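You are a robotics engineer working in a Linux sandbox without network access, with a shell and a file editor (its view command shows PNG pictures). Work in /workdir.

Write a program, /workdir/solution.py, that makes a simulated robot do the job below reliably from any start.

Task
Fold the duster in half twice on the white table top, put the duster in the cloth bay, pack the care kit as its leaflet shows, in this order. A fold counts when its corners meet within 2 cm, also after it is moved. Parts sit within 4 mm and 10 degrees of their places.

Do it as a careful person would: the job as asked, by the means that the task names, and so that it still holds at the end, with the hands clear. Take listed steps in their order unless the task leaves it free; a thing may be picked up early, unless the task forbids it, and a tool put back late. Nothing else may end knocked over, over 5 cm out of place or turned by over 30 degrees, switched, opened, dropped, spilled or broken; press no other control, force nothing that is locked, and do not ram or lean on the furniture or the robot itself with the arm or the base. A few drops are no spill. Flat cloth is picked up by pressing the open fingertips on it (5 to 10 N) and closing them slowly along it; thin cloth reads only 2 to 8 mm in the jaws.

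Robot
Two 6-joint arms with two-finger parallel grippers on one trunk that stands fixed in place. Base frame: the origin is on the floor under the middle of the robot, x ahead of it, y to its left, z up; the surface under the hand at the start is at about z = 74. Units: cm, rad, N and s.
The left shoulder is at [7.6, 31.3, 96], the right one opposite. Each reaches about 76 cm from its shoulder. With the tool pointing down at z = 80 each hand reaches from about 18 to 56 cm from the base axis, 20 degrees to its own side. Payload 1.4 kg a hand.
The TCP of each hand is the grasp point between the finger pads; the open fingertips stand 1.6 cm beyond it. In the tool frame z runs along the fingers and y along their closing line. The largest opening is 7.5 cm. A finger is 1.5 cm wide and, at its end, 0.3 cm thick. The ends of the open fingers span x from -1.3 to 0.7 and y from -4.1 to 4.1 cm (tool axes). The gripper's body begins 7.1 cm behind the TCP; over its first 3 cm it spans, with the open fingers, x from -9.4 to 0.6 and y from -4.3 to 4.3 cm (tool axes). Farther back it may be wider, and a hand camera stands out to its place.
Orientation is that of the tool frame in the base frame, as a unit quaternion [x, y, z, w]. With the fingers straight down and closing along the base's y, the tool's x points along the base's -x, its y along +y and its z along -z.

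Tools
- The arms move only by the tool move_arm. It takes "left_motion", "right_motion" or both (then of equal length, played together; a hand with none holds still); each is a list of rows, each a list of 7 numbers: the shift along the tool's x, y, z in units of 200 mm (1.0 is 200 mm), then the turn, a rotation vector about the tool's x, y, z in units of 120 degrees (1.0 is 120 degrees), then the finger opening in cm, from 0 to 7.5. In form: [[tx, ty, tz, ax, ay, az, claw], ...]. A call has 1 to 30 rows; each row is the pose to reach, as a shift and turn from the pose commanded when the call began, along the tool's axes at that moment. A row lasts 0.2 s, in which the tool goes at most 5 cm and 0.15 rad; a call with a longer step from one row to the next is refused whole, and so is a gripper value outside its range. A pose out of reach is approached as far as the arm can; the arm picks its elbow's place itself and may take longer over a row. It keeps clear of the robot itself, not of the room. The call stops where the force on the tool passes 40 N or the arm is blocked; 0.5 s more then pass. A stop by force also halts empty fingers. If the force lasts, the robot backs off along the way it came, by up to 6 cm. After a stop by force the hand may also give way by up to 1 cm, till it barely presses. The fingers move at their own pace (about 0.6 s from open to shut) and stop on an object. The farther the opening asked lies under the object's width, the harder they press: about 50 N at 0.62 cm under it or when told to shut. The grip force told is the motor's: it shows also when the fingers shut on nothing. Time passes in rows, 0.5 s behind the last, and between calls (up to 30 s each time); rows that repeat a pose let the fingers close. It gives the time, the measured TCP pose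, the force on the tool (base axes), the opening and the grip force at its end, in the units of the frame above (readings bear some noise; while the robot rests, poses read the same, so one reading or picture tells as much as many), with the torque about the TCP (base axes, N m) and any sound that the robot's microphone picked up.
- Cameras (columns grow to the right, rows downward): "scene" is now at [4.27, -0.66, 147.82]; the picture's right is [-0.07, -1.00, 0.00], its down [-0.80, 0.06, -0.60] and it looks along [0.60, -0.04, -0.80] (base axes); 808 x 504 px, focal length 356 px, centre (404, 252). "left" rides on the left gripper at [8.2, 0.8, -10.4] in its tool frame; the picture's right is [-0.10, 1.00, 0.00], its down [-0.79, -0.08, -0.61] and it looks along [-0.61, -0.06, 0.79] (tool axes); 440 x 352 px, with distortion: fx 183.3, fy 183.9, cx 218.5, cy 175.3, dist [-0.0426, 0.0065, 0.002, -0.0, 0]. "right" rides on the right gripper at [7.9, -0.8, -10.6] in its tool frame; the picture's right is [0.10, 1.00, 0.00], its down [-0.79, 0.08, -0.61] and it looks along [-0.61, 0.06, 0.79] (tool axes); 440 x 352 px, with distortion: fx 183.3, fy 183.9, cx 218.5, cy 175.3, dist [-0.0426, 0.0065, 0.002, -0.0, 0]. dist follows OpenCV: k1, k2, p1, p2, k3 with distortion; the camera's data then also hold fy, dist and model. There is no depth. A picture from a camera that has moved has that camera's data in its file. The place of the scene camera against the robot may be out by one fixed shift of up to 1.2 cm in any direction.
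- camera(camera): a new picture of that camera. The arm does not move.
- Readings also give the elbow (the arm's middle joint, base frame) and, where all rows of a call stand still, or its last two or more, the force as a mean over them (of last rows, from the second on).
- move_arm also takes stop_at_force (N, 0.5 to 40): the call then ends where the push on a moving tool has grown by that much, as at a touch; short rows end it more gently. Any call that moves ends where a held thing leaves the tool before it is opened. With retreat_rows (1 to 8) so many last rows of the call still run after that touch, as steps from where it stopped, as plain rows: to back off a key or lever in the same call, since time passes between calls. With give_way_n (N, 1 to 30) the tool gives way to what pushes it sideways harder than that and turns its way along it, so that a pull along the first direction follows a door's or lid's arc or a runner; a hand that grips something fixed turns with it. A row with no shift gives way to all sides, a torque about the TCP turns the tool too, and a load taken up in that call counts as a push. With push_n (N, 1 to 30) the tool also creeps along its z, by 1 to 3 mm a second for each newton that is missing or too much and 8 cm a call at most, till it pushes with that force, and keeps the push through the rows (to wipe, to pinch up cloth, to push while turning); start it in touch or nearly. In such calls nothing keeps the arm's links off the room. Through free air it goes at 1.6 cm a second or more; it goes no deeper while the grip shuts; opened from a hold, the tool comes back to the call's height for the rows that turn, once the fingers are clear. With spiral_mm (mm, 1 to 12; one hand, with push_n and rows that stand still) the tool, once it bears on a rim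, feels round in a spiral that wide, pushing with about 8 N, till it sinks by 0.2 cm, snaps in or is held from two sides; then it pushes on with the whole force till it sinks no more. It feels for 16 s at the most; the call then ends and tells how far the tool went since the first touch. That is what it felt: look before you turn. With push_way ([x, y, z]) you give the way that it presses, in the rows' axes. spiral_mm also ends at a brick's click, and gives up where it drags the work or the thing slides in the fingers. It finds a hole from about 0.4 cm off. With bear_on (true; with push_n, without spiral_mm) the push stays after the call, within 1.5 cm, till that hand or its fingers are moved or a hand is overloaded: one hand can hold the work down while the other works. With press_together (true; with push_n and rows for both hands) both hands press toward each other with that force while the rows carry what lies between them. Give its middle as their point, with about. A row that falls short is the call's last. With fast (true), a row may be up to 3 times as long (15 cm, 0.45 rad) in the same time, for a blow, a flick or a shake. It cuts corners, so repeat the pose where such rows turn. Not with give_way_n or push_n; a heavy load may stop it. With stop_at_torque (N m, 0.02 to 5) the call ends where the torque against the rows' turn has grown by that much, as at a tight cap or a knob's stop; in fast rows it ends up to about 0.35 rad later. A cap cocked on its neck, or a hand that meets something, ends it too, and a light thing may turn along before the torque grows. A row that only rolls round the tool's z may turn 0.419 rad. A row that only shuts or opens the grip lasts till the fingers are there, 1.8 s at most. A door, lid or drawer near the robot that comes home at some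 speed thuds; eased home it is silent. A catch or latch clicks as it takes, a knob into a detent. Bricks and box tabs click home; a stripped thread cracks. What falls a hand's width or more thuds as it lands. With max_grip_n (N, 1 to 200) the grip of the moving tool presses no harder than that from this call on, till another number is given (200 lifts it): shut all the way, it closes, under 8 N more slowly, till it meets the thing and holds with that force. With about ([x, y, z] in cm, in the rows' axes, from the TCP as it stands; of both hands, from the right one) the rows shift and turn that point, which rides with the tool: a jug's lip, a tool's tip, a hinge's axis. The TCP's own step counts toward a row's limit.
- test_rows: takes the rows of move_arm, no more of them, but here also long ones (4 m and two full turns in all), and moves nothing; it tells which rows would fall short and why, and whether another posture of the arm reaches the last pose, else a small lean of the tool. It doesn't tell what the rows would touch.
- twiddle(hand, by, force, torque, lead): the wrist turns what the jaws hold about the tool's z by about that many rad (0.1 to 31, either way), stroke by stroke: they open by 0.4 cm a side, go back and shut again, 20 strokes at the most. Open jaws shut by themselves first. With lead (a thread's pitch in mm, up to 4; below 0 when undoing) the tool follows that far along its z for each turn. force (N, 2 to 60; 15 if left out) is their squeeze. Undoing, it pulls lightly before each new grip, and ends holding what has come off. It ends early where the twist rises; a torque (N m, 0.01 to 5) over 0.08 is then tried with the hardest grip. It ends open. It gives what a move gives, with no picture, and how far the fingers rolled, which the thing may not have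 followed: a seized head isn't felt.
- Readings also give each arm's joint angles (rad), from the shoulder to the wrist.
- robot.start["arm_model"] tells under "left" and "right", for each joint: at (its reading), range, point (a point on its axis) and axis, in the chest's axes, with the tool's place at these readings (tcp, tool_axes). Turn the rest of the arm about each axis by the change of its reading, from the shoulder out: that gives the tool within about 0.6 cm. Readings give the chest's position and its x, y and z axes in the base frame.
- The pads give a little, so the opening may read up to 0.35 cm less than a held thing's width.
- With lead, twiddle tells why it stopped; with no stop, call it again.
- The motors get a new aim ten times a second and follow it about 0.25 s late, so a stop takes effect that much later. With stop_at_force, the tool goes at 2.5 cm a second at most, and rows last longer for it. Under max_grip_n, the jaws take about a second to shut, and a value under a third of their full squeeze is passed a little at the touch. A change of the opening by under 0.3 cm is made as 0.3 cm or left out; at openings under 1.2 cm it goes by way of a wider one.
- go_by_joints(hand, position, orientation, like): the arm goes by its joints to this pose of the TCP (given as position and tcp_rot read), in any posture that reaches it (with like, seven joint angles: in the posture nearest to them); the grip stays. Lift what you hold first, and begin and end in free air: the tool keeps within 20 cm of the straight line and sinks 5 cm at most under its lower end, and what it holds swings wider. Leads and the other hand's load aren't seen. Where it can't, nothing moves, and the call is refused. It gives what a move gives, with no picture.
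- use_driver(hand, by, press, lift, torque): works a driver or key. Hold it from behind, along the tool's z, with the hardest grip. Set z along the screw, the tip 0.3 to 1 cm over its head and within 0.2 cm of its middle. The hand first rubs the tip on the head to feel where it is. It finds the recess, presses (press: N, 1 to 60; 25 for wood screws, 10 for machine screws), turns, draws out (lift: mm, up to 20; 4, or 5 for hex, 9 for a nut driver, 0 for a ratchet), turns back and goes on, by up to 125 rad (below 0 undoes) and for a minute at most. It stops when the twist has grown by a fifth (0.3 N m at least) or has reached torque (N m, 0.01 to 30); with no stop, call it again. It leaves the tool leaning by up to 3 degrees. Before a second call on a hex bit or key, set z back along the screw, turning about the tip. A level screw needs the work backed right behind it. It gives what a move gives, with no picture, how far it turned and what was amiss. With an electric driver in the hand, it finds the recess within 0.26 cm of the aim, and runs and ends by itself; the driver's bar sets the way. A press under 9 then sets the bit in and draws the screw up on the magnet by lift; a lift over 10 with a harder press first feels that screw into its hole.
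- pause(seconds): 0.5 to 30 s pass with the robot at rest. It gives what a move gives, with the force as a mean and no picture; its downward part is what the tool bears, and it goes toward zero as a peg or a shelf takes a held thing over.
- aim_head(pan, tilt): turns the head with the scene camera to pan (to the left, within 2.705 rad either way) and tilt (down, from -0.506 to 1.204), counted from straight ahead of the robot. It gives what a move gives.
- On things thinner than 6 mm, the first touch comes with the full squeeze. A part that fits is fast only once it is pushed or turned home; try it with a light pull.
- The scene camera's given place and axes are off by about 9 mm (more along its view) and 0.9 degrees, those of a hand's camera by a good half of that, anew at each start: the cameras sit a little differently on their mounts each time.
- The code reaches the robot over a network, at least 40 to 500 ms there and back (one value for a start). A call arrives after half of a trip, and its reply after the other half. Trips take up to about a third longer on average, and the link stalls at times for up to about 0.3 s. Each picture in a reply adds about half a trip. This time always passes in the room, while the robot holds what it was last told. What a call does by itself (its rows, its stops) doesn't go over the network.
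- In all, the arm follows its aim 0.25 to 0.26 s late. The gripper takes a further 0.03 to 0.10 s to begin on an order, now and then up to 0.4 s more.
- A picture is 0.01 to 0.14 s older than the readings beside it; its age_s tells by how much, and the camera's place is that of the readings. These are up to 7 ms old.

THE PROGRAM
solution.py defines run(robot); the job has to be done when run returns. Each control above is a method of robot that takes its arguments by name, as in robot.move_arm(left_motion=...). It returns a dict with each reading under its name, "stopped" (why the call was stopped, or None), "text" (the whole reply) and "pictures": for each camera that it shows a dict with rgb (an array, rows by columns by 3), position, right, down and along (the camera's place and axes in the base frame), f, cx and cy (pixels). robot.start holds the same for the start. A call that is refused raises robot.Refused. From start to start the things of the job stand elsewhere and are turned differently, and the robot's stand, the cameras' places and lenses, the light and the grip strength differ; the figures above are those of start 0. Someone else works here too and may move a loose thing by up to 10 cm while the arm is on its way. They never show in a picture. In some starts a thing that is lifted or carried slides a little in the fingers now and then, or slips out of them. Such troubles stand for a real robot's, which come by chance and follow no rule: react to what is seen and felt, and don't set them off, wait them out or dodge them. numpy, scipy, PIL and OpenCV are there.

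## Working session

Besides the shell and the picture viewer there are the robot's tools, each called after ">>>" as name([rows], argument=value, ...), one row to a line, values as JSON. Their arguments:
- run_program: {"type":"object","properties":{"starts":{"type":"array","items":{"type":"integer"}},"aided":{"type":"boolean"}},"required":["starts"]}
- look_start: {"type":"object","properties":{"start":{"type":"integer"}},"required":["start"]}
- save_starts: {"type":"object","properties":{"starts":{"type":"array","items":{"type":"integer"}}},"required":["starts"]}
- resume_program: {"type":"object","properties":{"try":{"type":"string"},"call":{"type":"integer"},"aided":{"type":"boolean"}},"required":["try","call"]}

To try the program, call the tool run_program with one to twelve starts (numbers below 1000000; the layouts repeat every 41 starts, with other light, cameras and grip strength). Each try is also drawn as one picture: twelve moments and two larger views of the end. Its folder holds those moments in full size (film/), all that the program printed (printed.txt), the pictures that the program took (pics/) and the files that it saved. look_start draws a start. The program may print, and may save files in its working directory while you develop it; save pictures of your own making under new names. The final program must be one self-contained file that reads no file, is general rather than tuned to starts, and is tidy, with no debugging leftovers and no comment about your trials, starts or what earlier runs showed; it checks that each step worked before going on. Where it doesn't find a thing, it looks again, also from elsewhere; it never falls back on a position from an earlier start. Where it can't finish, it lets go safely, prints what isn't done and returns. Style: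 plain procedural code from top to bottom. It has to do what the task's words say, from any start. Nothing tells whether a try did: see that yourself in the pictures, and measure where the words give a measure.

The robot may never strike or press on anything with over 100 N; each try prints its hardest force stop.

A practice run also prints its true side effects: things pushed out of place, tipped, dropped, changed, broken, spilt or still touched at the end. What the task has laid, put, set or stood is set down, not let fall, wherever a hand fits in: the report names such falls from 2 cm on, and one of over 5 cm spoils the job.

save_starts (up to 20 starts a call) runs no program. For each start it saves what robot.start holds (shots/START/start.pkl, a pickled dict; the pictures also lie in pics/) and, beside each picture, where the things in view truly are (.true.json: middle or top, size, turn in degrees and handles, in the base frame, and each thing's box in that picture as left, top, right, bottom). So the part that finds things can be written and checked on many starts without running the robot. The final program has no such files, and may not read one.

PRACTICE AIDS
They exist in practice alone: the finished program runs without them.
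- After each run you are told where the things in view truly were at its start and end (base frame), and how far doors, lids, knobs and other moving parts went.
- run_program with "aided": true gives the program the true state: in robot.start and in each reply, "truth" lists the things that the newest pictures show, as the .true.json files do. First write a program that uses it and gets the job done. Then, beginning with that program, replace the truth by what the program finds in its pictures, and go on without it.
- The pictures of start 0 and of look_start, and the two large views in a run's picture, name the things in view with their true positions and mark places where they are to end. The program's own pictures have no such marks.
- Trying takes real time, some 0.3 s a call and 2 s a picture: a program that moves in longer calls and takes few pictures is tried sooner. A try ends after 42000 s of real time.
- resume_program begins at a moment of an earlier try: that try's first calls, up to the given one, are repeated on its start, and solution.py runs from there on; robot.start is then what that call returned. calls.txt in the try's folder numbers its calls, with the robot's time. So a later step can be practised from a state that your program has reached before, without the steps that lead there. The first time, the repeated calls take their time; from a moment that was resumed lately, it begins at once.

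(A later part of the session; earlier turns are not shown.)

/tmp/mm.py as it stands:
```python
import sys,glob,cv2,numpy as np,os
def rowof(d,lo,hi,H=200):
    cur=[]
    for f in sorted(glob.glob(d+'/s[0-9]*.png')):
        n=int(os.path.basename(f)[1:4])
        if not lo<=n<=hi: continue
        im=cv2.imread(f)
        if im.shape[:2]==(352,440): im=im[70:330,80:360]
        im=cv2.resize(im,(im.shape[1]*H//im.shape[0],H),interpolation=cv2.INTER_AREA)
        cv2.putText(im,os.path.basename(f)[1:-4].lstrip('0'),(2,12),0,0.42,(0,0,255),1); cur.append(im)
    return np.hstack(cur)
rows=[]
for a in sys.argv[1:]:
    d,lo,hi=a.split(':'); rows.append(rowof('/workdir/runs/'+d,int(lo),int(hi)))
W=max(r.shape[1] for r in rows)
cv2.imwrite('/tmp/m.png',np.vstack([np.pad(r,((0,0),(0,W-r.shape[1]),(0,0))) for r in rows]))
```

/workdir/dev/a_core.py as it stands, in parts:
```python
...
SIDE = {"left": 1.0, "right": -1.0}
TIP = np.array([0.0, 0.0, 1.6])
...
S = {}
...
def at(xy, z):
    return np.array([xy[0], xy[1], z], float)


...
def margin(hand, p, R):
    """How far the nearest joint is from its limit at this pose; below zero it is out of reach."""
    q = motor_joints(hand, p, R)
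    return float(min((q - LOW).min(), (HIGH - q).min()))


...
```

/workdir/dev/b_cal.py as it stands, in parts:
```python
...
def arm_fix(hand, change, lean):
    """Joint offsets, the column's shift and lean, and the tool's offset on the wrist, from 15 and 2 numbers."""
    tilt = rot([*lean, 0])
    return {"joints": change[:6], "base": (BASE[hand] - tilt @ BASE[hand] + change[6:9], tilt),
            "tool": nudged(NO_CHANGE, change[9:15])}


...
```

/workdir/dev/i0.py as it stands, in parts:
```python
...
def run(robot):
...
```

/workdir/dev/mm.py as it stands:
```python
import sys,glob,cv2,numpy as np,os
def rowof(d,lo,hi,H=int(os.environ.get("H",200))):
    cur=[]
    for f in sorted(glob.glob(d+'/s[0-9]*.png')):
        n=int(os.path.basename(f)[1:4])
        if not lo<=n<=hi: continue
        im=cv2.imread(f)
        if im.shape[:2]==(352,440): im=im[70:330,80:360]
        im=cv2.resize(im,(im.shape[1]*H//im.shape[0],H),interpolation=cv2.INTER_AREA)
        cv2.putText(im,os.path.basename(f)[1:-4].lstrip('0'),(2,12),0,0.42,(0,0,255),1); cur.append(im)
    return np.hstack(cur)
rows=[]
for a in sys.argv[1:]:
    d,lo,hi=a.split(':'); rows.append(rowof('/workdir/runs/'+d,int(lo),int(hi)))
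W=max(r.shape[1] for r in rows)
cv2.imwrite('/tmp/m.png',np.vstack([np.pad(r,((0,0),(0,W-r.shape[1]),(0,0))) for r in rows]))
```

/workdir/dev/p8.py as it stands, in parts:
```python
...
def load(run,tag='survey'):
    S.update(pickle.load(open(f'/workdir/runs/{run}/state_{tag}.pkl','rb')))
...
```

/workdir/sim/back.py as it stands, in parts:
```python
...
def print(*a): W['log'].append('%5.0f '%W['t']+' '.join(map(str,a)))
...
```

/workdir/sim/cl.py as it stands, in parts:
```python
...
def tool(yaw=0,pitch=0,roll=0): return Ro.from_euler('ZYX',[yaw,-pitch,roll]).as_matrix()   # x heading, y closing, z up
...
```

```bash
cd /workdir; for r in 027 028 029 030 032 033; do echo == $r; grep -vE "^ *[0-9.]+ (top|snap)" runs/${r}_start21/log.txt | head -24 | cut -c1-210; done; cat dev/g1.py dev/g2.py dev/g3.py
```

```text
== 027
 525.8 rect [35.73 -8.25] [-0.21  0.98] 29.81316566467285 14.769383430480957
 541.1    PLAY stopped in row 17 (right hand): the held thing left the tool; the commanded pose is now the measured one []
 544.2 pinch right p [36.03 -7.99 75.95] aim [36.03 -7.99 75.95] F [-1.4, -0.5, 7.2] T [0.01, -0.03, 0.06] gap 0.18 31.3 None
 545.7    asked [35.73 -8.25 74.  ] now [35.78 -8.07 76.54] gap 0.18
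 545.7 held True ([[25.5, 4.3, 74.1], [32.3, -23.8, 74.3], [31.8, -23.3, 75.0], [26.5, 3.6, 74.2]], 0.5, 75.9)
 549.1 ([[34.4, 0.0, 74.1], [37.1, -15.6, 74.8], [29.1, -9.1, 77.2], [29.5, -7.6, 77.3]], 0.16, 92.3) [15.8, 10.6, 1.6, 9.6, 11.0, 11.3]
 554.5 ([[39.8, -4.2, 74.1], [37.8, -17.5, 74.1], [29.5, -15.5, 74.1], [28.9, -15.0, 74.1]], 0.31, 77.8) [13.4, 8.5, 0.8, 15.3, 15.3, 9.2]
== 028
 533.3 before ([[25.5, 4.3, 74.1], [32.3, -23.8, 74.3], [31.8, -23.3, 75.0], [26.5, 3.6, 74.2]], 0.5, 75.9) [28.9, 1.0, 27.4, 1.2, 28.3, 28.0] 5.95
 545.8 pinch right p [ 38.47 -19.52  75.85] aim [ 38.47 -19.52  75.85] F [-0.5, -0.7, 8.1] T [0.06, 0.06, 0.0] gap 0.74 6.1 None
 547.7    asked [ 38.27 -20.19  74.  ] now [ 37.9  -19.78  76.56] gap 0.32
 547.7 held True ([[25.5, 4.3, 74.1], [32.3, -23.8, 74.3], [31.8, -23.3, 75.0], [26.5, 3.6, 74.2]], 0.5, 75.9)
 547.7 held ([[25.9, 3.5, 74.1], [32.9, -23.8, 76.6], [32.2, -23.4, 79.5], [26.8, 2.8, 74.2]], 0.46, 79.5) [28.3, 3.0, 27.3, 1.1, 28.2, 27.4] 0.32
 550.0 up7 ([[26.2, 1.3, 74.1], [33.6, -24.1, 81.2], [32.5, -24.3, 82.0], [27.2, 0.7, 74.2]], 0.43, 82.5) [27.4, 1.4, 26.7, 1.2, 27.5, 26.6] 0.32
 554.0 up ([[36.1, -21.7, 74.1], [33.4, -25.6, 100.4], [32.3, -25.6, 100.9], [35.9, -21.7, 74.1]], 0.08, 103.0) [26.7, 1.2, 27.3, 0.2, 27.3, 26.7] 0.32
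 559.6 laid ([[34.6, -19.8, 74.1], [29.3, -5.0, 81.0], [28.3, -5.0, 81.8], [36.5, -20.3, 74.1]], 0.36, 81.9) [17.2, 1.3, 19.0, 2.0, 17.8, 18.3] 0.32
 565.0 down ([[33.0, -22.1, 74.1], [34.4, -24.6, 74.5], [32.6, -24.8, 77.1], [36.1, -20.7, 74.1]], 0.24, 77.7) [2.9, 3.2, 6.2, 3.4, 4.1, 4.3] 0.32
 569.5 free ([[33.0, -22.0, 74.1], [34.2, -24.7, 74.5], [32.9, -25.1, 74.6], [36.1, -20.7, 74.1]], 0.24, 77.4) [3.0, 1.4, 5.5, 3.4, 3.1, 4.4] 3.01
== 029
 525.8 21 27 0.4 0.3 [('left h', [12, 10], [('', 'reach'), ('other arm', '')]), ('right ', [14, 12], [('', 'reach'), ('other arm', '')])]
 525.8 21 27 0.4 0.5 [('left h', [12, 10, 8], [('', 'reach'), ('other arm', '')]), ('right ', [10, 8], [('', 'reach'), ('other arm', '')])]
 525.8 21 27 0.8 0.3 [('left h', [14, 12, 10], [('', 'reach'), ('other arm', '')]), ('right ', [12, 10], [('', 'reach'), ('other arm', '')])]
 525.8 21 27 0.8 0.5 []
 525.8 21 27 1.1 0.3 []
 525.8 21 27 1.1 0.5 []
 525.8 21 27 1.57 0.3 []
 525.8 21 27 1.57 0.5 [('right ', [34, 32], [('', 'reach')])]
 525.8 23 27 0.4 0.0 [('left h', [14, 12, 10], [('', 'reach'), ('other arm', '')]), ('right ', [12, 10], [('', 'reach'), ('other arm', '')])]
 525.8 23 27 0.4 0.3 [('left h', [14, 12, 10], [('', 'reach'), ('other arm', '')]), ('right ', [12, 10], [('', 'reach'), ('other arm', '')])]
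 525.8 23 27 0.4 0.5 [('left h', [12, 10, 8], [('', 'reach'), ('other arm', '')]), ('right ', [10, 8], [('', 'reach'), ('other arm', '')])]
 525.8 23 27 0.4 0.7 []
 525.8 23 27 0.8 0.0 []
 525.8 23 27 0.8 0.3 []
 525.8 23 27 0.8 0.5 [('left h', [8], [('', 'reach'), ('other arm', '')])]
 525.8 23 27 0.8 0.7 []
 525.8 23 27 1.1 0.0 []
 525.8 23 27 1.1 0.3 []
 525.8 23 27 1.1 0.5 []
 525.8 23 27 1.1 0.7 []
 525.8 23 27 1.57 0.0 []
 525.8 23 27 1.57 0.3 []
 525.8 23 27 1.57 0.5 []
 525.8 23 27 1.57 0.7 [('right ', [34, 32, 30], [('', 'reach')])]
== 030
 537.8 take left [30.31  2.77] shift [0.   0.24] (3, array([-3.8,  0.9])) opening 5.2
 549.7 pinch left p [30.79  2.38 75.7 ] aim [30.79  2.38 75.7 ] F [-1.6, 1.0, 8.0] T [-0.06, -0.05, -0.02] gap 0.38 16.3 None
 551.4    asked [30.31  3.01 74.  ] got [30.89  2.02] now [30.3   2.67 76.92] gap 0.35
 563.8 take right [ 35.39 -20.08] shift [-0.6   1.68] (2, array([-3.5, -3.2])) opening 5.2
 570.9 pinch right p [ 35.24 -18.7   75.97] aim [ 35.24 -18.7   75.97] F [-2.2, -1.0, 8.8] T [-0.03, -0.02, -0.01] gap 0.22 39.8 None
 572.7    asked [ 34.79 -18.4   74.  ] got [ 35.17 -18.39] now [ 34.67 -18.61  77.72] gap 0.22
 610.6 take left [47.78  6.02] shift [-0.24  0.  ] (3, array([ 1.1, -1. ])) opening 5.2
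 622.5 pinch left p [48.89  5.65 75.68] aim [48.89  5.65 75.68] F [-0.4, 0.2, 8.2] T [0.0, -0.07, 0.01] gap 0.21 56.6 None
 624.3    asked [47.54  6.02 74.  ] got [48.85  5.31] now [47.75  5.94 75.7 ] gap 0.19
 634.4 take right [ 35.31 -10.78] shift [0.   0.24] (1, array([-2.9, -1.8])) opening 5.2
 643.9 pinch right p [ 36.14 -10.49  75.94] aim [ 36.14 -10.49  75.94] F [-0.1, -0.9, 6.8] T [-0.05, 0.02, -0.01] gap 0.19 42.4 None
 645.7    asked [ 35.31 -10.54  74.  ] got [ 36.39 -10.22] now [ 35.71 -10.64  77.45] gap 0.19
 645.7 insets {'left': np.float64(2.7869276596405745), 'right': np.float64(3.474407003069192)}
 654.7 laid None
 654.7 False
 660.1    PLAY stopped in row 18 (left hand): the force on the tool passed its limit at 43 N (the readings are from after the stop); the commanded pose is now the measured one []
 663.7    PLAY stopped in row 14 (left hand): the force on the tool passed its limit at 43 N (the readings are from after the stop); the commanded pose is now the measured one []
 667.5    PLAY stopped in row 14 (right hand): the force on the tool passed its limit at 46 N (the readings are from after the stop); the commanded pose is now the measured one []
== 032
 580.7 open down right p [ 38.05 -22.74  75.98] aim [ 38.05 -22.74  75.98] F [0.7, 0.3, 4.3] T [-0.13, 0.0, 0.0] gap 5.49 0.1 None
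 580.7   roll 4.7193504936289035 tip [ 38.05 -22.61  74.38]
 583.5 open half right p [ 38.15 -23.06  75.93] aim [ 38.15 -23.06  75.93] F [-0.4, -0.4, 7.2] T [-0.17, 0.01, -0.06] gap 2.99 0.0 None
 587.0 open shut right p [ 38.07 -23.09  76.03] aim [ 38.07 -23.09  76.03] F [-0.2, -3.2, 8.4] T [0.13, -0.03, -0.01] gap 0.61 36.9 None
 589.0 open_up ([[31.0, -25.7, 77.5], [34.3, -24.3, 78.2], [31.6, -25.8, 81.3], [29.7, -24.6, 74.7]], 0.22, 81.6) [3.7, 4.4, 7.0, 3.3, 3.8, 5.8] 0.34 tip [ 37.73 -22.95  79.56]
 600.5 crease down right p [ 37.4  -11.71  75.94] aim [ 37.4  -11.71  75.94] F [-0.6, 0.3, 4.0] T [-0.1, 0.01, -0.02] gap 5.47 0.0 None
 600.5   roll -2.9430114998900647 tip [ 37.41 -11.8   74.34]
 603.4 crease half right p [ 37.41 -12.07  75.95] aim [ 37.41 -12.07  75.95] F [-0.6, -1.1, 7.8] T [0.07, -0.07, 0.01] gap 3.1 0.0 None
 606.7 crease shut right p [ 37.77 -12.17  76.92] aim [ 37.77 -12.17  76.92] F [-0.5, -0.4, 11.7] T [-0.09, 0.0, 0.02] gap 0.29 56.8 None
 608.8 crease_up ([[31.1, -22.3, 74.1], [33.6, -21.2, 74.2], [30.4, -24.5, 74.1], [29.3, -20.2, 74.4]], 0.22, 79.9) [2.7, 4.6, 4.4, 2.8, 2.3, 4.4] 0.19 tip [ 37.42 -11.68  79.65]
== 033
 569.9 variant 0
 584.5 centre14 shut right p [ 37.84 -17.22  75.87] aim [ 37.84 -17.22  75.87] F [-1.4, 0.1, 16.6] T [-0.05, 0.01, -0.02] gap 1.23 52.5 None
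 587.0 centre14_up ([[31.1, -23.1, 74.5], [33.9, -20.3, 74.2], [31.6, -22.5, 76.4], [30.1, -23.8, 74.7]], 0.19, 83.7) [4.0, 3.9, 2.6, 1.2, 2.1, 5.2] 1.22 tip [ 37.32 -17.47  81.97]

def rect_of(outline):
    (x, y), (w, h), a = cv2.minAreaRect(np.float32(outline))
    a = math.radians(a) + (0 if w > h else math.pi / 2)
    along = heading(a); along = along * np.sign(along[1])
    return np.array([x, y]), along, max(w, h), min(w, h)

def side_look(hand, target, tag):
    travel({hand: [(at(target[:2] + [-2, 30 * SIDE[hand]], 92), tool(-1.3 * SIDE[hand], 0.3))]})
    keep(look(hand), tag)

def run(robot):
    resume(robot, '026_start21', 'half')
    outline = see_cloth('half')
    mid, along, length, width = rect_of(outline)
    print('rect', mid, along, length, width)
    hand = 'right'
    ahead = -left_of(along)
    yaw = angle_of(ahead)
    pose = pinching(hand, mid, yaw)
    S['grip'][hand] = 6.0
    go_over(hand, raised(pose, 5.0))
    keep(look(hand), 'before')
    print('held', pinch(hand, pose, 6.0), tr())
    keep(look(hand), 'held')
    carry_cloth({hand: [holding(hand, mid, 9, yaw, 0), holding(hand, mid, 17, yaw, 0)]}, 2.0)
    keep(look(hand), 'up'); snap('scene', 'up'); print(tr(), dists())
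    carry_cloth({hand: [holding(hand, mid, 14, yaw, 0), holding(hand, mid - along * 15, 2.5, yaw, 0), holding(hand, mid - along * 17, 1.2, yaw, 0)]}, 2.0)
    keep(look(hand), 'down'); print(tr(), dists())
    let_go(hand); keep(look(hand), 'free'); park(hand)
    see_cloth('quarter')

def run(robot):
    resume(robot, '026_start21', 'half')
    outline = see_cloth('half')
    mid, along, length, width = rect_of(outline)
    hand = 'right'
    ahead = -left_of(along)
    yaw = angle_of(ahead)
    end = mid - along * 14.2
    spot = end + along * 2.0
    pose = pinching(hand, spot, yaw)
    S['grip'][hand] = 6.0
    go_over(hand, raised(pose, 5.0))
    watch(hand, 'before')
    print('held', pinch(hand, pose, 6.0), tr())
    watch(hand, 'held')
    H = lambda s, h: holding(hand, end + along * s, h, yaw, 0)
    carry_cloth({hand: [H(2, 7)]}, 2.0); watch(hand, 'up7')
    carry_cloth({hand: [H(3, 18), H(0, 27)]}, 2.0); watch(hand, 'up'); top('up')
    carry_cloth({hand: [H(0, 25), H(22, 6)]}, 2.0); watch(hand, 'laid'); top('laid')
    carry_cloth({hand: [H(17, 10), H(12, 10), H(5, 5), H(1, 1.5)]}, 2.0); watch(hand, 'down')
    let_go(hand); watch(hand, 'free'); park(hand)
    see_cloth('quarter')

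def run(robot):
    resume(robot, '026_start21', 'half')
    for x, h in ((21, 27), (23, 27), (26, 2), (50, 2), (58, 2)):
      for yaw in (0.4, 0.8, 1.1, 1.57):
        for pitch in (0.0, 0.3, 0.5, 0.7):
            if x not in (23, 50) and pitch in (0.0, 0.7): continue
            spans = list(range(34, 7, -2))
            m = {}
            for hand, side in SIDE.items():
                poses = [holding(hand, np.array([x, -7 + side * s / 2]), h + (k == 0) * 3, -side * yaw, pitch) for k, s in enumerate(spans)]
                m[hand + '_motion'] = [row_of(chain(inverse(S["sent"][hand]), pose_for(hand, motor_joints(hand, *p))), 0) for p in poses]
            t = robot.test_rows(**m)['text']
            out = []
            for l in t.split('\n'):
                s = re.search(r"fall short: row ([\d, ]+)", l)
                if s: out.append((l[:6], [spans[int(r) - 1] for r in re.findall(r"\d+", s.group(1))][:3], sorted(set(re.findall(r"meet the ([a-z' ]+)|(reach)", l)))))
            print(x, h, yaw, pitch, out)
    print(t)
```

```bash
cd /workdir; grep -n -m1 -B6 -A3 PLAY runs/050_start5/log.txt | cut -c1-230; echo; grep -n -m1 -B4 -A3 PLAY runs/050_start2/log.txt | cut -c1-230;  echo; grep -n -m1 -B4 -A3 PLAY runs/050_start9/log.txt | cut -c1-230; head -3 runs/050_start5/calls.txt | cut -c1-200; ls runs/050_start3/pics | tail -5; cat dev/p8.py; sed -n 1,60p dev/c_see.py
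```

```text
28-  91.8 in hand 0.67 [-0.32 -0.    2.12] [0. 0. 0.] [0. 0. 0.]
29-  93.8 stood left p [47.41 28.74 78.98] aim [47.33 28.61 78.72] F [-1.1, -0.2, 2.3] T [0.04, -0.02, 0.04] gap 3.09 54.1 None
30- 100.2 zone left with []
31- 101.6 top 6 loop ([[39.8, -17.1, 74.1], [48.6, -24.8, 74.1], [41.0, -18.5, 78.3], [42.2, -1.1, 74.1]], 0.21, 80.3) area 150 [11.7, 10.7, 17.9, 16.2, 4.6, 24.5]
32- 101.6 top 7 hold ([[39.8, -17.1, 74.1], [48.6, -24.8, 74.1], [41.0, -18.5, 78.3], [42.2, -1.1, 74.1]], 0.21, 80.3) area 150 [11.7, 10.7, 17.9, 16.2, 4.6, 24.5]
33- 101.6 HOLD 11.7 3
34: 117.9    PLAY stopped in row 16 (left hand): the held thing left the tool; the commanded pose is now the measured one []
35- 122.4    pinch left [44.01 -3.62] down [0.21 0.12 1.11] got [ 0.77 -0.52  0.06] gap 0.24 (3, array([-1.6,  2.4]))
36- 139.2    pinch right [ 43.76 -20.63] down [ 0.28 -0.11  0.86] got [ 1.5  -0.05  0.19] gap 0.27 (2, array([-1.9,  3.2]))
37- 145.7 taut at 22.7 0.24 0.27 [(3, array([20. , -6.5])), (0, array([16.7,  1.5]))] ([[39.8, -17.0, 74.1], [48.6, -24.8, 74.1], [41.2, -17.9, 78.3], [43.0, -2.3, 75.8]], 0.2, 80.2)

67- 317.9    pinch right [ 37.01 -20.46] down [ 0.23 -0.14  1.1 ] got [ 2.17  0.11 -0.07] gap 0.2 (2, array([-3.3, -2.6]))
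68- 325.3 LOW 2 {'left': array([56.6 ,  6.4 , 75.74]), 'right': array([ 56.68, -17.47,  75.01])} [0.16, -0.0] ([[31.0, 9.8, 74.1], [31.0, -19.6, 74.1], [56.8, -19.3, 74.9], [56.2, 7.5, 76.8]], 0.88, 77.6)
69- 327.3 OPEN ([[31.0, 9.8, 74.1], [31.0, -19.6, 74.1], [56.4, -19.4, 74.4], [56.2, 7.5, 76.4]], 0.88, 77.1)
70- 330.7 RELEASE 2 corner-tip [array([2.6, 2.9, 0.9]), array([-2. , -2.2,  0.2])] [29.3, 22.8, 29.4, 22.8, 37.2, 37.1] (0.88, 75.7)
71: 339.2    PLAY stopped in row 30 (right hand): the arm was blocked; the commanded pose is now the measured one []
72- 341.6    PLAY None ['right hand out of reach, approached as far as the arm can: row 1 (row 1: joint 3, 4 at its end (1 is at the shoulder); short by 1.4 cm and 0.052 rad)']
73- 341.6 top 37 loop ([[36.7, 13.1, 74.1], [32.2, -15.9, 74.1], [54.7, -19.5, 74.2], [59.2, 9.6, 74.8]], 0.88, 75.7) area 744 [29.3, 22.8, 29.5, 22.8, 37.2, 37.1]
74- 341.6 EDGE after 0 [(0, array([-0.1,  0.2])), (1, array([-0.3, -0.3]))]

51- 191.8 zone left with []
52- 193.1 top 12 loop ([[41.6, -18.1, 74.1], [44.7, -27.9, 74.1], [39.1, -16.8, 77.1], [54.7, -7.0, 74.1]], 0.21, 79.9) area 174 [10.3, 12.8, 18.7, 17.2, 4.1, 23.2]
53- 193.1 top 13 trail ([[41.6, -18.1, 74.1], [44.7, -27.9, 74.1], [39.1, -16.8, 77.1], [54.7, -7.0, 74.1]], 0.21, 79.9) area 174 [10.3, 12.8, 18.7, 17.2, 4.1, 23.2]
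54- 215.6    pinch left [54.74 -9.61] down [0.18 0.06 1.13] got [ 1.08 -1.39  0.24] gap 0.23 (3, array([0.2, 3.5]))
55: 219.6    PLAY None ["left hand out of reach, approached as far as the arm can: row 16 (row 16: the arm can't take that pose from this posture; short by 2.2 cm and 0.017 rad)"]
56- 232.5 top 14 loop ([[39.5, -7.3, 74.1], [43.4, -19.7, 74.1], [35.8, -6.5, 74.5], [39.0, 12.2, 74.1]], 0.43, 78.1) area 357 [13.0, 15.2, 19.0, 19.5, 3.8, 32.2]
57- 232.5 top 15 hold ([[39.5, -7.3, 74.1], [43.4, -19.7, 74.1], [35.8, -6.5, 74.5], [39.0, 12.2, 74.1]], 0.43, 78.1) area 357 [13.0, 15.2, 19.0, 19.5, 3.8, 32.2]
58- 232.5 HOLD 24.4 3
1 0.1 s test_rows
2 0.4 s test_rows
3 3.5 s move_arm
447_scene.png
455_left.json
455_left.png
465_right.json
465_right.png
import os; os.chdir('/workdir/dev')
for f in('a_core','b_cal','c_see','d_parts'): exec(open(f+'.py').read())
import pickle,glob,json,sys
np.set_printoptions(suppress=True,precision=2,linewidth=200)
TN={'pot':'touch up pot','tin':'green beeswax tin','bottle':'worktop oil bottle','cork':'cork block',**{c:c+' filler stick' for c in ("black", "brown", "yellow", "white")}}
accepted=lambda *a:True
def load(run,tag='survey'):
    S.update(pickle.load(open(f'/workdir/runs/{run}/state_{tag}.pkl','rb')))
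def pic(run,n,g=7.5):
    f=glob.glob(f'/workdir/runs/{run}/pics/{n:03d}_*.png')[0]; name=f[:-4].split('_')[-1]
    j=json.load(open(f[:-3]+'json')); j['rgb']=cv2.imread(f)[:,:,::-1].copy()
    return studied(calibrated(dict(camera_of(j),name=name,gap=g)))


# ---------------------------------------------------------------- shapes

# Colours against the table's white: log red/green, log green/blue and log brightness, then their tolerances.
COLOURS = {"red": (0.95, 0.05, -0.9, 0.25, 0.12, 0.6), "green": (-0.52, 0.45, -0.9, 0.2, 0.18, 0.6),
           "amber": (0.46, 0.52, -1.0, 0.11, 0.14, 0.5), "cork": (0.245, 0.375, -0.45, 0.06, 0.08, 0.5),
           "brown": (0.29, 0.19, -1.15, 0.09, 0.08, 0.4), "black": (0.0, -0.03, -1.35, 0.07, 0.08, 0.35),
           "yellow": (0.19, 0.87, -0.5, 0.08, 0.2, 0.6), "cream": (0.07, 0.15, -0.5, 0.07, 0.09, 0.5),
           "white": (0.0, 0.025, -0.15, 0.06, 0.06, 0.55), "foam": (-0.15, 0.08, -1.2, 0.1, 0.1, 0.45),
           "card": (0.3, 0.35, -0.6, 0.1, 0.12, 0.6)}

# Along a finger: z, the x of its back and its thickness, in tool axes.
FINGER = [(1.6, -0.9, 0.25), (0.0, -2.0, 0.45), (-1.0, -2.6, 0.65), (-2.0, -3.3, 1.1), (-3.0, -4.0, 1.55),
          (-4.0, -4.7, 1.95), (-5.0, -5.5, 2.3), (-6.0, -6.3, 2.7), (-7.0, -7.0, 3.0)]


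def shape_of(size, is_round, edges, skin):
    """edges: (point, direction, normal, other normal, is a crease); skin: (point, normal, colour)."""
    return {"size": np.array(size), "round": is_round, "edges": [np.array(column) for column in zip(*edges)],
            "skin": [np.array(column) for column in zip(*skin)]}


def box_shape(size, colour):
    half, axes, edges, skin = np.array(size) / 2, np.eye(3), [], []
    for i, j, k in ((0, 1, 2), (1, 2, 0), (2, 0, 1)):
        count = max(3, round(size[i] * 1.2))
        for a in (1, -1):
            for b in (1, -1):
                edges += [(half * (a * axes[j] + b * axes[k] + t * axes[i]), axes[i], a * axes[j], b * axes[k], True)
                          for t in np.linspace(-1, 1, 2 * count + 1)[1::2] * 0.9]
                skin += [(half * (a * axes[i] + 0.45 * b * axes[j] + t * axes[k]), a * axes[i], colour)
                         for t in (-0.5, 0.5)]
    return shape_of(size, False, edges, skin)


def round_shape(sections):
    """A body of revolution from (lower z, its radius, upper z, its radius, colour), bottom first."""
    height, width, edges, skin = sections[-1][2], 2 * max(section[1] for section in sections), [], []
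    for n in range(24):
        out, before, after = (at(heading((n + d) * math.pi / 12), 0) for d in (0, -0.5, 0.5))
        for k, (z0, r0, z1, r1, colour) in enumerate(sections):
            low, high = out * r0 + UP * (z0 - height / 2), out * r1 + UP * (z1 - height / 2)
            slope = UP * (r0 - r1) / (z1 - z0)
            count = max(2, round((z1 - z0) * 1.2))
            edges += [(low + (high - low) * t, unit(high - low), before + slope, after + slope, False)
                      for t in np.linspace(0, 1, 2 * count + 1)[1::2]]
            if k == 0 or colour != sections[k - 1][4]:
                edges.append((low, np.cross(UP, out), out, -UP if k == 0 else out, True))
            if n % 3 == 0:
                skin.append(((low + high) / 2, unit(out + slope), colour))
        edges.append((high, np.cross(UP, out), out, UP, True))
        if n % 4 == 0:
            skin.append((high - out * r1 / 2, UP, colour))
    return shape_of((width, width, height), True, edges, skin)


# The kit's parts in the leaflet's order, with the frame at their middle and z along their upright axis.
PARTS = {"pot": round_shape([(0, 1.6, 3.9, 1.6, "white"), (4.0, 1.47, 5.8, 1.47, "red")]),
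         "tin": round_shape([(0, 2.87, 4.6, 2.9, "green")]),
```

```bash
cd /workdir; cat > dev/sel.py <<'E'
"""sel.py regex size run_dir...: montage of the debug pictures whose names match; one row per run."""
import sys,glob,cv2,numpy as np,os,re
rx,H=re.compile(sys.argv[1]),int(sys.argv[2]); rows=[]
for a in sys.argv[3:]:
    d,*r=a.split(':'); lo,hi=map(int,r) if r else (0,999)
    for dd in sorted(glob.glob('/workdir/runs/'+d)):
        cur=[]
        for f in sorted(glob.glob(dd+'/s[0-9]*.png')):
            b=os.path.basename(f)
            if not (lo<=int(b[1:4])<=hi and rx.search(b)): continue
            im=cv2.imread(f)
            if im.shape[:2]==(352,440) and not os.environ.get('FULL'): im=im[70:330,80:360]
            im=cv2.resize(im,(im.shape[1]*H//im.shape[0],H),interpolation=cv2.INTER_AREA)
            cv2.putText(im,('' if cur else dd.split('start')[-1]+': ')+b[1:-4].lstrip('0'),(2,12),0,0.42,(0,0,255),1)
            if cur and sum(c.shape[1] for c in cur)+im.shape[1]>int(os.environ.get('W',2000)): rows.append(np.hstack(cur)); cur=[]
            cur.append(im)
        if cur: rows.append(np.hstack(cur))
W=max(r.shape[1] for r in rows)
cv2.imwrite('/tmp/m.png',np.vstack([np.pad(r,((0,0),(0,W-r.shape[1]),(0,0))) for r in rows]))
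E
python dev/sel.py 'Thold' 135 050_start0 050_start3 050_start12 050_start14 050_start4 050_start8 050_start6
```

```text
(no output)
```

View /tmp/m.png

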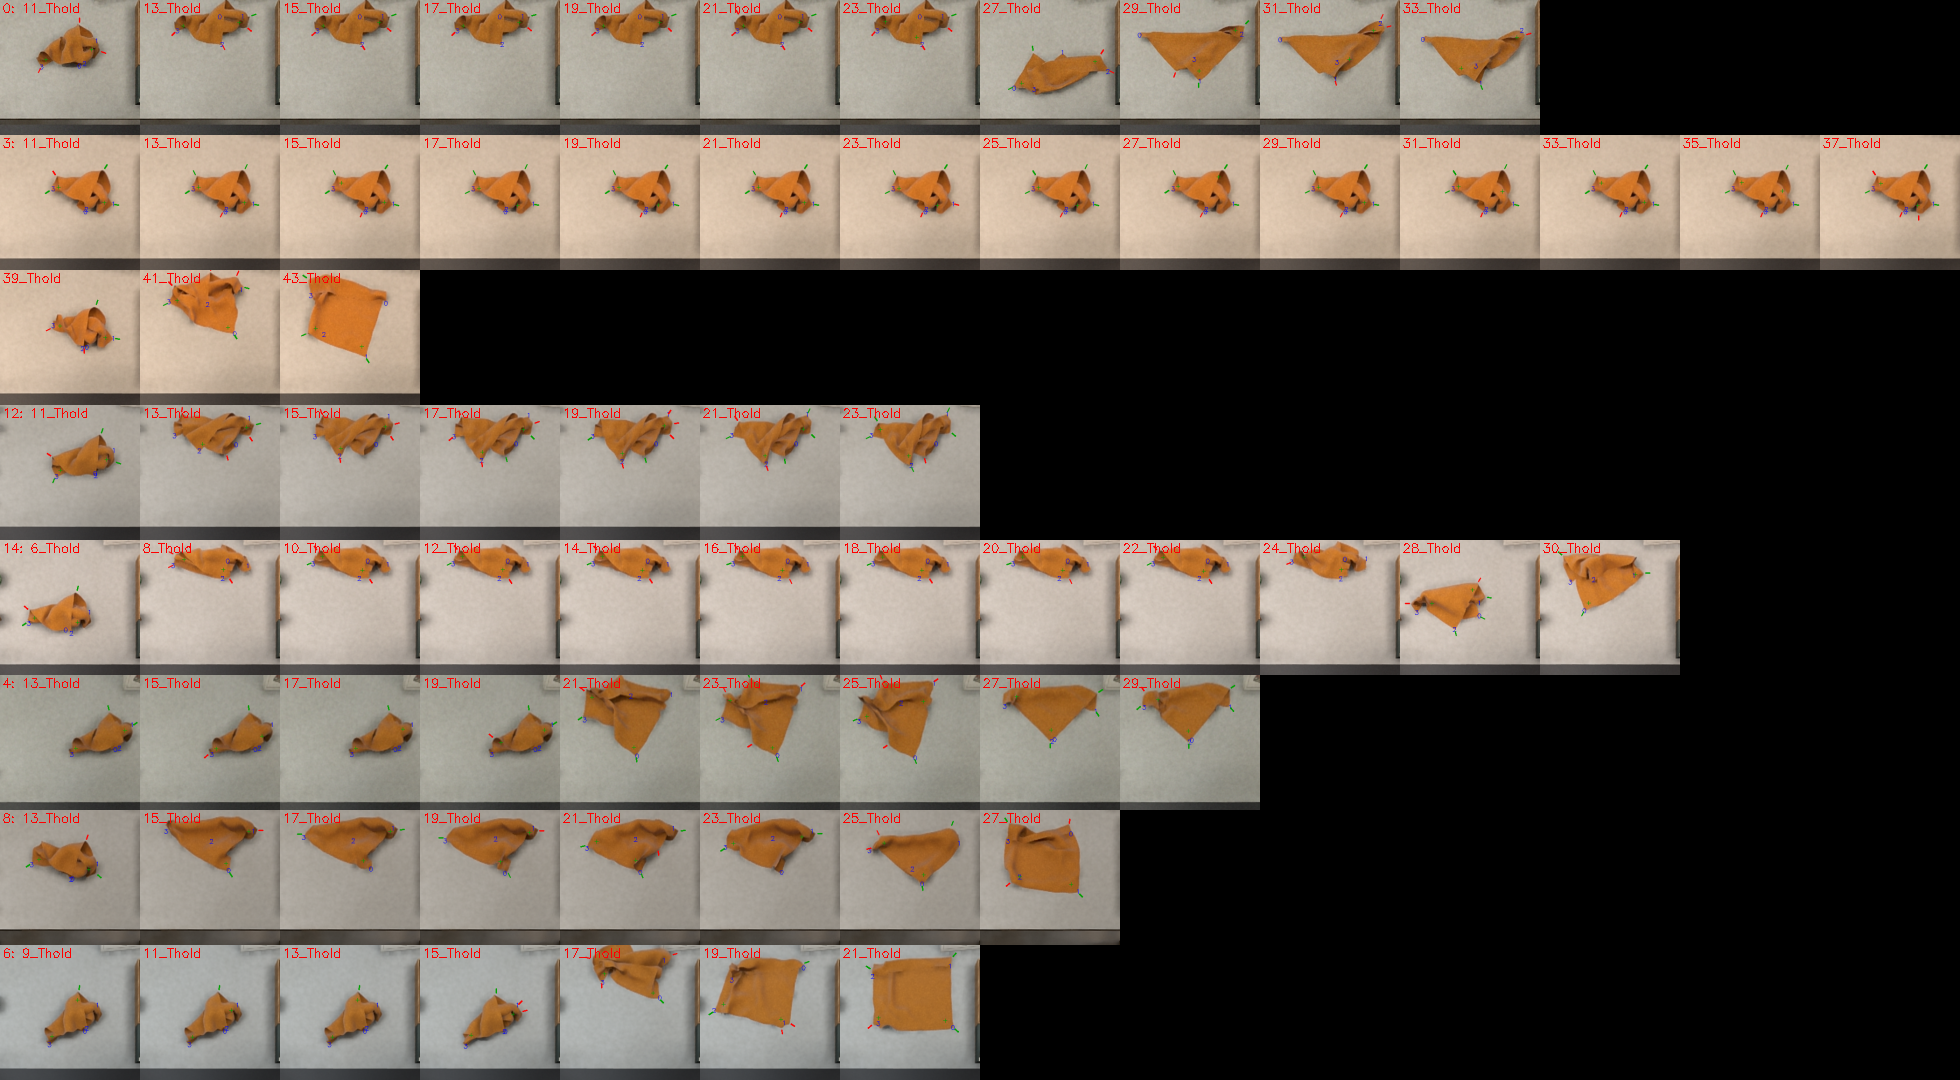

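```bash
cd /workdir; grep -nE "blocked|force on|posture" runs/050_start*/log.txt | cut -c1-200 | head -20; awk '$2>328 && $2<345' runs/050_start2/calls.txt; grep -n -m1 -B3 "joint 3" runs/050_start5/log.txt | cut -c1-220;  grep -n -m1 -B3 "joint 3" runs/050_start9/log.txt | cut -c1-220; grep -n -m1 -B3 "joint 3" runs/050_start20/log.txt | cut -c1-220; grep -n -A22 "^def look" dev/c_see.py; grep -n -A16 -E "^def (studied|leaving_out)" dev/c_see.py; grep -n -A22 "^def begin" dev/b_cal.py; cat dev/mk.sh dev/last.sh
```

```text
runs/050_start0/log.txt:75: 340.0    PLAY stopped in row 24 (left hand): the arm was blocked (arm near the other arm); the commanded pose is now the measured one ['right hand out of reach, approached 
runs/050_start11/log.txt:86: 430.9    PLAY None ["left hand out of reach, approached as far as the arm can: row 2 (row 2: the arm can't take that pose from this posture; short by 0.5 cm and 0.0 rad)"]
runs/050_start14/log.txt:70: 344.3    PLAY stopped in row 24 (left hand): the arm was blocked (arm near the other arm); the commanded pose is now the measured one ['right hand out of reach, approached
runs/050_start14/log.txt:76: 391.5    PLAY stopped in row 25 (left hand): the arm was blocked (arm near the other arm); the commanded pose is now the measured one ['right hand out of reach, approached
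runs/050_start2/log.txt:71: 339.2    PLAY stopped in row 30 (right hand): the arm was blocked; the commanded pose is now the measured one []
runs/050_start2/log.txt:148: 513.2    PLAY stopped in row 23 (right hand): the arm was blocked; the commanded pose is now the measured one []
runs/050_start20/log.txt:67: 427.8    PLAY stopped in row 30 (right hand): the arm was blocked; the commanded pose is now the measured one []
runs/050_start5/log.txt:62: 368.7    PLAY stopped in row 30 (left hand): the arm was blocked; the commanded pose is now the measured one []
runs/050_start8/log.txt:62: 225.7    PLAY stopped in row 30 (left hand): the arm was blocked (arm near the other arm); the commanded pose is now the measured one []
runs/050_start8/log.txt:80: 386.0    PLAY stopped in row 26 (left hand): the arm was blocked (arm near the other arm); the commanded pose is now the measured one ['right hand out of reach, approached 
runs/050_start9/log.txt:55: 219.6    PLAY None ["left hand out of reach, approached as far as the arm can: row 16 (row 16: the arm can't take that pose from this posture; short by 2.2 cm and 0.017 rad
runs/050_start9/log.txt:97: 508.3    PLAY stopped in row 30 (left hand): the arm was blocked; the commanded pose is now the measured one []
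243 329.3 s move_arm
244 330.7 s move_arm
245 330.8 s camera
246 330.9 s camera
247 332.1 s move_arm
248 339.2 s move_arm
249 340.8 s move_arm
250 341.6 s move_arm
251 341.7 s camera
252 341.9 s test_rows
253 341.9 s test_rows
254 342.0 s test_rows
255 342.1 s test_rows
256 342.1 s test_rows
60- 354.6 OPEN ([[49.2, -20.2, 75.0], [30.0, -16.6, 74.1], [28.7, 8.7, 74.1], [51.2, 3.6, 77.1]], 0.9, 77.1)
61- 359.4 RELEASE 5 corner-tip [array([4.3, 2.1, 0.4]), array([ 2.9, -2.4,  1.3])] [25.1, 25.3, 27.3, 28.0, 39.9, 34.6] (0.95, 75.5)
62- 368.7    PLAY stopped in row 30 (left hand): the arm was blocked; the commanded pose is now the measured one []
63: 369.6    PLAY None ['left hand out of reach, approached as far as the arm can: row 1 (row 1: joint 3, 4 at its end (1 is at the shoulder); short by 0.5 cm and 0.035 rad)']
95- 493.7 OPEN ([[28.8, 6.1, 74.1], [33.5, -21.2, 74.1], [49.4, -22.1, 74.3], [48.6, 6.9, 74.8]], 0.77, 76.7)
96- 498.6 RELEASE 5 corner-tip [array([-2.6,  2.5,  0.8]), array([-1.8, -3.1,  0.3])] [27.7, 15.9, 29.0, 19.8, 34.9, 31.9] (0.77, 76.7)
97- 508.3    PLAY stopped in row 30 (left hand): the arm was blocked; the commanded pose is now the measured one []
98: 509.4    PLAY None ['left hand out of reach, approached as far as the arm can: row 2 (row 2: joint 3, 4 at its end (1 is at the shoulder); short by 1.5 cm and 0.07 rad)']
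65- 414.4 OPEN ([[56.2, -9.2, 74.2], [34.5, -7.7, 74.1], [37.8, 21.1, 75.9], [54.6, 18.9, 74.2]], 0.8, 76.0)
66- 418.5 RELEASE 2 corner-tip [array([-2. ,  3.1,  0.2]), array([-0.1, -2. ,  0.6])] [22.3, 29.0, 17.2, 28.4, 35.8, 33.5] (0.81, 75.9)
67- 427.8    PLAY stopped in row 30 (right hand): the arm was blocked; the commanded pose is now the measured one []
68: 430.6    PLAY None ['right hand out of reach, approached as far as the arm can: row 1 (row 1: joint 3, 4 at its end (1 is at the shoulder); short by 1.2 cm and 0.052 rad)']
144:def look(name):
145-    return studied(picture(name))
146-
147-
148-def likeness(view, colour):
149-    """For each pixel, from 0 to 1, how well it has this colour."""
150-    if colour not in view["likeness"]:
151-        centre, tolerance = np.float32(COLOURS[colour]).reshape(2, 3)
152-        view["likeness"][colour] = np.exp(-0.5 * (((view["tones"] - centre) / tolerance) ** 2).sum(2))
153-    return view["likeness"][colour]
154-
155-
156-def edges_seen(shape, view, places, R):
157-    """For the shape at each of the places: its edge points, their pixels and normals, and which of them show."""
158-    points, directions, normals, others, crease = shape["edges"]
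159-    points = places[:, None] + points @ R.T
160-    to_camera = view["pose"][0] - points
161-    first, second = ((to_camera * (n @ R.T)).sum(-1) > 0 for n in (normals, others))
162-    pixels = project(view, points)
163-    along = unit(project(view, points + 0.05 * directions @ R.T) - pixels)
164-    shows = ((first != second) | (first & crease)) & (sample(view["free"], pixels, 0) > 0)
165-    return points, pixels, along[..., ::-1] * [-1, 1], shows
166-
116:def studied(cam):
117-    """Adds to a picture what the searches need: what the robot itself hides, its colours and its edges."""
118-    rgb = cam["rgb"]
119-    pixels = np.dstack(np.meshgrid(np.arange(1.5, rgb.shape[1], 4), np.arange(1.5, rgb.shape[0], 4)))
120-    on_plate = np.zeros(pixels.shape[:2], bool)
121-    for level in PLATE[2] + np.array([0.2, -4.0, -8.0]):
122-        x, y, _ = np.moveaxis(on_plane(cam, pixels, level), -1, 0)
123-        on_plate |= (x < PLATE[0] + 1.2) & (np.abs(y) < PLATE[1]) & (cam["pose"][0][2] > level)
124-    hidden = cv2.resize(np.uint8(on_plate), rgb.shape[1::-1])
125-    if cam["name"] in SIDE:
126-        mounted = dict(cam, pose=S["fix"][cam["name"]]["mount"])
127-        below = int(project(mounted, [0.7, 0, -5.5])[1])
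128-        hidden[below:] |= S["own gripper"][cam["name"]][below:]
129-        for side in (1, -1):
130-            cv2.fillPoly(hidden, [cv2.convexHull(np.int32(project(mounted, finger_points(cam["gap"], side)) + 0.5))], 1)
131-        hidden = cv2.dilate(hidden, np.ones((7, 7), np.uint8))
132-    table = np.stack(np.meshgrid(np.arange(20.0, 75, 1.5), np.arange(-65.0, 45, 1.5), TABLE_Z), -1).reshape(-1, 3)
149:def begin(robot):
150-    S.clear()
151-    S.update(robot=robot, read={}, pose={}, sent={}, aim={}, grip={hand: OPEN for hand in SIDE},
152-             fix={hand: arm_fix(hand, np.zeros(15), np.zeros(2)) for hand in SIDE})
153-    S["own gripper"] = {}
154-    note(robot.start)
155-    resync("left", "right")
#!/bin/bash
cd /workdir/dev; cat a_core.py b_cal.py c_see.py d_parts.py e_cloth.py dbg2.py dbg3.py "$@" > ../solution.py; python3 -m pyflakes ../solution.py 2>/dev/null | grep -v redefinition | head; python3 -c "import ast;ast.parse(open('../solution.py').read())"
#!/bin/bash
# last.sh [regex to drop] ranges...: log and montage of the newest run
cd /workdir; r=$(ls runs | tail -1); echo $r; grep -Ev "$1" runs/$r/log.txt | cut -c1-230; shift; a=""; for x in "$@"; do a="$a $r:$x"; done; python3 dev/mm.py $a; grep pause runs/$r/calls.txt | tail -3
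```

```bash
cd /workdir; sed -n 72,78p runs/050_start0/log.txt | cut -c1-420; sed -n 60,64p runs/050_start8/log.txt | cut -c1-300; awk '$2>332 && $2<352' runs/050_start0/calls.txt | tr '\n' ';'; ls runs/050_start2/*.pkl runs/050_start11/*.pkl runs/050_start6/*.pkl runs/050_start9/*.pkl runs/050_start5/*.pkl runs/050_start20/*.pkl; grep pause runs/050_start{2,11,6,9,5,20}/calls.txt | head -30; grep zone runs/050_start*/log.txt | grep -v left
```

```text
 310.9 top 23 hold ([[57.0, -3.7, 74.1], [57.1, -11.8, 74.1], [47.2, -4.5, 74.1], [52.0, 11.5, 74.1]], 0.22, 79.4) area 214 [8.1, 12.3, 16.7, 16.0, 9.8, 23.9]
 310.9 HOLD 7.5 3
 333.4    pinch left [55.63  8.7 ] down [0.11 0.01 0.73] got [0.27 0.4  0.26] gap 0.82 (3, array([-2.4,  2.2]))
 340.0    PLAY stopped in row 24 (left hand): the arm was blocked (arm near the other arm); the commanded pose is now the measured one ['right hand out of reach, approached as far as the arm can: row 23 (row 23: the arm would meet the other arm; short by 1.8 cm and 0.035 rad)']
 340.0 LOST 0.82 5.19
 360.7 top 24 loop ([[56.8, -2.9, 74.1], [57.9, -10.2, 74.1], [46.3, -3.2, 74.1], [52.0, 11.1, 74.1]], 0.23, 78.9) area 205 [7.4, 13.5, 15.4, 14.8, 10.5, 22.1]
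 360.7 top 25 trail ([[56.8, -2.9, 74.1], [57.9, -10.2, 74.1], [46.3, -3.2, 74.1], [52.0, 11.1, 74.1]], 0.23, 78.9) area 205 [7.4, 13.5, 15.4, 14.8, 10.5, 22.1]
 205.2 HOLD 12.9 3
 218.8    pinch left [ 49.06 -12.68] down [ 0.28 -0.72  2.19] got [ 1.03 -0.84  0.27] gap 0.22 (0, array([-2.7, -0.9]))
 225.7    PLAY stopped in row 30 (left hand): the arm was blocked (arm near the other arm); the commanded pose is now the measured one []
 225.7 LOST 0.22 5.17
 246.6 top 16 loop ([[47.1, -14.4, 74.1], [61.6, -22.3, 74.1], [57.2, -8.1, 74.1], [58.4, 9.5, 74.1]], 0.38, 79.7) area 349 [16.5, 14.9, 17.6, 26.4, 11.9, 32.0]
239 333.4 s move_arm;240 333.8 s test_rows;241 334.0 s test_rows;242 334.3 s test_rows;243 334.6 s test_rows;244 340.0 s move_arm;245 341.4 s move_arm;246 346.0 s move_arm;247 348.0 s move_arm;248 349.4 s move_arm;249 350.8 s move_arm;runs/050_start11/state_edge22.pkl
runs/050_start2/state_edge10.pkl
runs/050_start2/state_edge38.pkl
runs/050_start2/state_edge39.pkl
runs/050_start2/state_edge40.pkl
runs/050_start2/state_edge41.pkl
runs/050_start2/state_edge42.pkl
runs/050_start2/state_edge43.pkl
runs/050_start2/state_edge44.pkl
runs/050_start20/state_edge14.pkl
runs/050_start20/state_edge24.pkl
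runs/050_start20/state_edge25.pkl
runs/050_start5/state_edge12.pkl
runs/050_start6/state_edge22.pkl
runs/050_start9/state_edge20.pkl
runs/050_start2/calls.txt:6 8.7 s pause
runs/050_start2/calls.txt:10 12.6 s pause
runs/050_start2/calls.txt:14 16.9 s pause
runs/050_start2/calls.txt:18 20.0 s pause
runs/050_start2/calls.txt:22 23.4 s pause
runs/050_start2/calls.txt:26 26.4 s pause
runs/050_start2/calls.txt:30 30.7 s pause
runs/050_start2/calls.txt:34 34.5 s pause
runs/050_start2/calls.txt:151 207.0 s pause
runs/050_start2/calls.txt:270 365.5 s pause
runs/050_start2/calls.txt:289 389.6 s pause
runs/050_start2/calls.txt:308 414.0 s pause
runs/050_start2/calls.txt:327 437.8 s pause
runs/050_start2/calls.txt:346 462.3 s pause
runs/050_start2/calls.txt:365 486.0 s pause
runs/050_start2/calls.txt:384 514.5 s pause
runs/050_start11/calls.txt:6 9.3 s pause
runs/050_start11/calls.txt:10 14.1 s pause
runs/050_start11/calls.txt:14 19.2 s pause
runs/050_start11/calls.txt:18 23.2 s pause
runs/050_start11/calls.txt:22 27.6 s pause
runs/050_start11/calls.txt:26 31.6 s pause
runs/050_start11/calls.txt:30 36.7 s pause
runs/050_start11/calls.txt:34 41.5 s pause
runs/050_start11/calls.txt:261 394.6 s pause
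runs/050_start6/calls.txt:7 10.2 s pause
runs/050_start6/calls.txt:11 14.9 s pause
runs/050_start6/calls.txt:15 20.1 s pause
runs/050_start6/calls.txt:19 24.0 s pause
runs/050_start6/calls.txt:23 28.4 s pause
runs/050_start0/log.txt:  48.3 zone [25.37 -0.11] [56.37 -1.61]
runs/050_start11/log.txt:  46.1 zone [25. -7.] [ 54.9  -11.99]
runs/050_start12/log.txt:  57.0 zone [25. -7.] [ 51.84 -16.4 ]
runs/050_start14/log.txt:  39.5 zone [25.   0.3] [50.97 -1.2 ]
runs/050_start2/log.txt:  38.1 zone [30.03 -5.56] [61.03 -7.06]
runs/050_start20/log.txt:  45.5 zone [30.1   4.38] [61.1   2.88]
runs/050_start3/log.txt:  42.1 zone [25. -7.] [ 51.46 -11.79]
runs/050_start4/log.txt:  46.1 zone [25. -7.] [ 51.1  -16.81]
runs/050_start5/log.txt:  45.5 zone [25.15 -7.  ] [ 56.15 -11.9 ]
runs/050_start6/log.txt:  46.8 zone [25.   -0.15] [51.46 -1.65]
runs/050_start8/log.txt:  37.5 zone [30.1 -7. ] [ 61.1 -11.7]
runs/050_start9/log.txt:  45.3 zone [25. -7.] [ 51.88 -16.68]
```

```bash
cd /workdir/dev; cp e_cloth.py e_cloth_v3.py; cat > /tmp/k.py <<'E'
exec(open('/workdir/dev/p8.py').read()); exec(open('/workdir/dev/e_cloth.py').read())
load('050_start11','edge22')
for hand in SIDE: S['fix'][hand]=arm_fix(hand,np.zeros(15),np.zeros(2))
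def best(hand,spot,yaw,h=0):
    ok=[round(l,1) for l in np.arange(-0.5,0.75,0.1) if min(margin(hand,at(spot,74+h+u)-tool(yaw,l)@TIP,tool(yaw,l)) for u in (0,4))>0.08]
    return (ok[0],ok[-1]) if ok else None
for x in (39,44,49):
    for y0 in (-7,-2,1,4.4):
        print(x,y0,'R rev',best('right',(x,y0-12.5),-math.pi/2),'L rev',best('left',(x,y0+12.5),math.pi/2),'L',best('left',(x,y0+12.5),-math.pi/2),'R',best('right',(x,y0-12.5),math.pi/2))
for x in (26,35,51,56,60):
    print(x,[(y,h,best('right',(x,y),0,h),best('left',(x,y),0,h)) for y in (8,-8) for h in (0,12)])
E
python /tmp/k.py | sed 's/np.float64//g'; python - <<'E'
import pickle
s=pickle.load(open('/workdir/shots/0/start.pkl','rb'))
print([k for k in s if 'joint' in k])
E
```

```text
39 -7 R rev ((-0.5), (0.3)) L rev ((-0.5), (-0.5)) L ((-0.4), (0.7)) R ((-0.5), (0.7))
39 -2 R rev ((-0.5), (0.1)) L rev ((-0.5), (-0.1)) L ((-0.5), (0.7)) R ((-0.5), (0.7))
39 1 R rev ((-0.5), (-0.0)) L rev ((-0.5), (0.1)) L ((-0.5), (0.7)) R ((-0.5), (0.7))
39 4.4 R rev ((-0.5), (-0.2)) L rev ((-0.5), (0.2)) L ((-0.5), (0.7)) R ((-0.5), (0.7))
44 -7 R rev ((-0.5), (0.4)) L rev ((-0.5), (-0.3)) L ((-0.2), (0.7)) R ((-0.5), (0.7))
44 -2 R rev ((-0.5), (0.2)) L rev ((-0.5), (-0.0)) L ((-0.4), (0.7)) R ((-0.5), (0.7))
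44 1 R rev ((-0.5), (0.1)) L rev ((-0.5), (0.2)) L ((-0.5), (0.7)) R ((-0.5), (0.7))
44 4.4 R rev ((-0.5), (-0.1)) L rev ((-0.5), (0.3)) L ((-0.5), (0.7)) R ((-0.3), (0.7))
49 -7 R rev ((-0.5), (0.5)) L rev ((-0.5), (-0.1)) L ((-0.0), (0.7)) R ((-0.5), (0.7))
49 -2 R rev ((-0.5), (0.3)) L rev ((-0.5), (0.1)) L ((-0.2), (0.7)) R ((-0.4), (0.7))
49 1 R rev ((-0.5), (0.2)) L rev ((-0.5), (0.3)) L ((-0.3), (0.7)) R ((-0.2), (0.7))
49 4.4 R rev ((-0.5), (-0.0)) L rev ((-0.5), (0.4)) L ((-0.5), (0.7)) R ((-0.1), (0.7))
26 [(8, 0, ((-0.4), (0.7)), ((-0.5), (0.7))), (8, 12, ((-0.1), (0.7)), ((-0.4), (0.7))), (-8, 0, ((-0.5), (0.7)), ((-0.4), (0.7))), (-8, 12, ((-0.4), (0.7)), ((-0.1), (0.7)))]
35 [(8, 0, ((-0.0), (0.7)), ((-0.4), (0.7))), (8, 12, ((0.2), (0.7)), ((-0.2), (0.7))), (-8, 0, ((-0.4), (0.7)), ((-0.0), (0.7))), (-8, 12, ((-0.2), (0.7)), ((0.2), (0.7)))]
51 [(8, 0, ((0.6), (0.7)), ((0.1), (0.7))), (8, 12, ((0.7), (0.7)), ((0.3), (0.7))), (-8, 0, ((0.1), (0.7)), ((0.6), (0.7))), (-8, 12, ((0.3), (0.7)), ((0.7), (0.7)))]
56 [(8, 0, None, ((0.3), (0.7))), (8, 12, None, ((0.5), (0.7))), (-8, 0, ((0.3), (0.7)), None), (-8, 12, ((0.5), (0.7)), None)]
60 [(8, 0, None, ((0.5), (0.7))), (8, 12, None, ((0.6), (0.7))), (-8, 0, ((0.5), (0.7)), None), (-8, 12, ((0.6), (0.7)), None)]
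['left_joint angles', 'right_joint angles']
```

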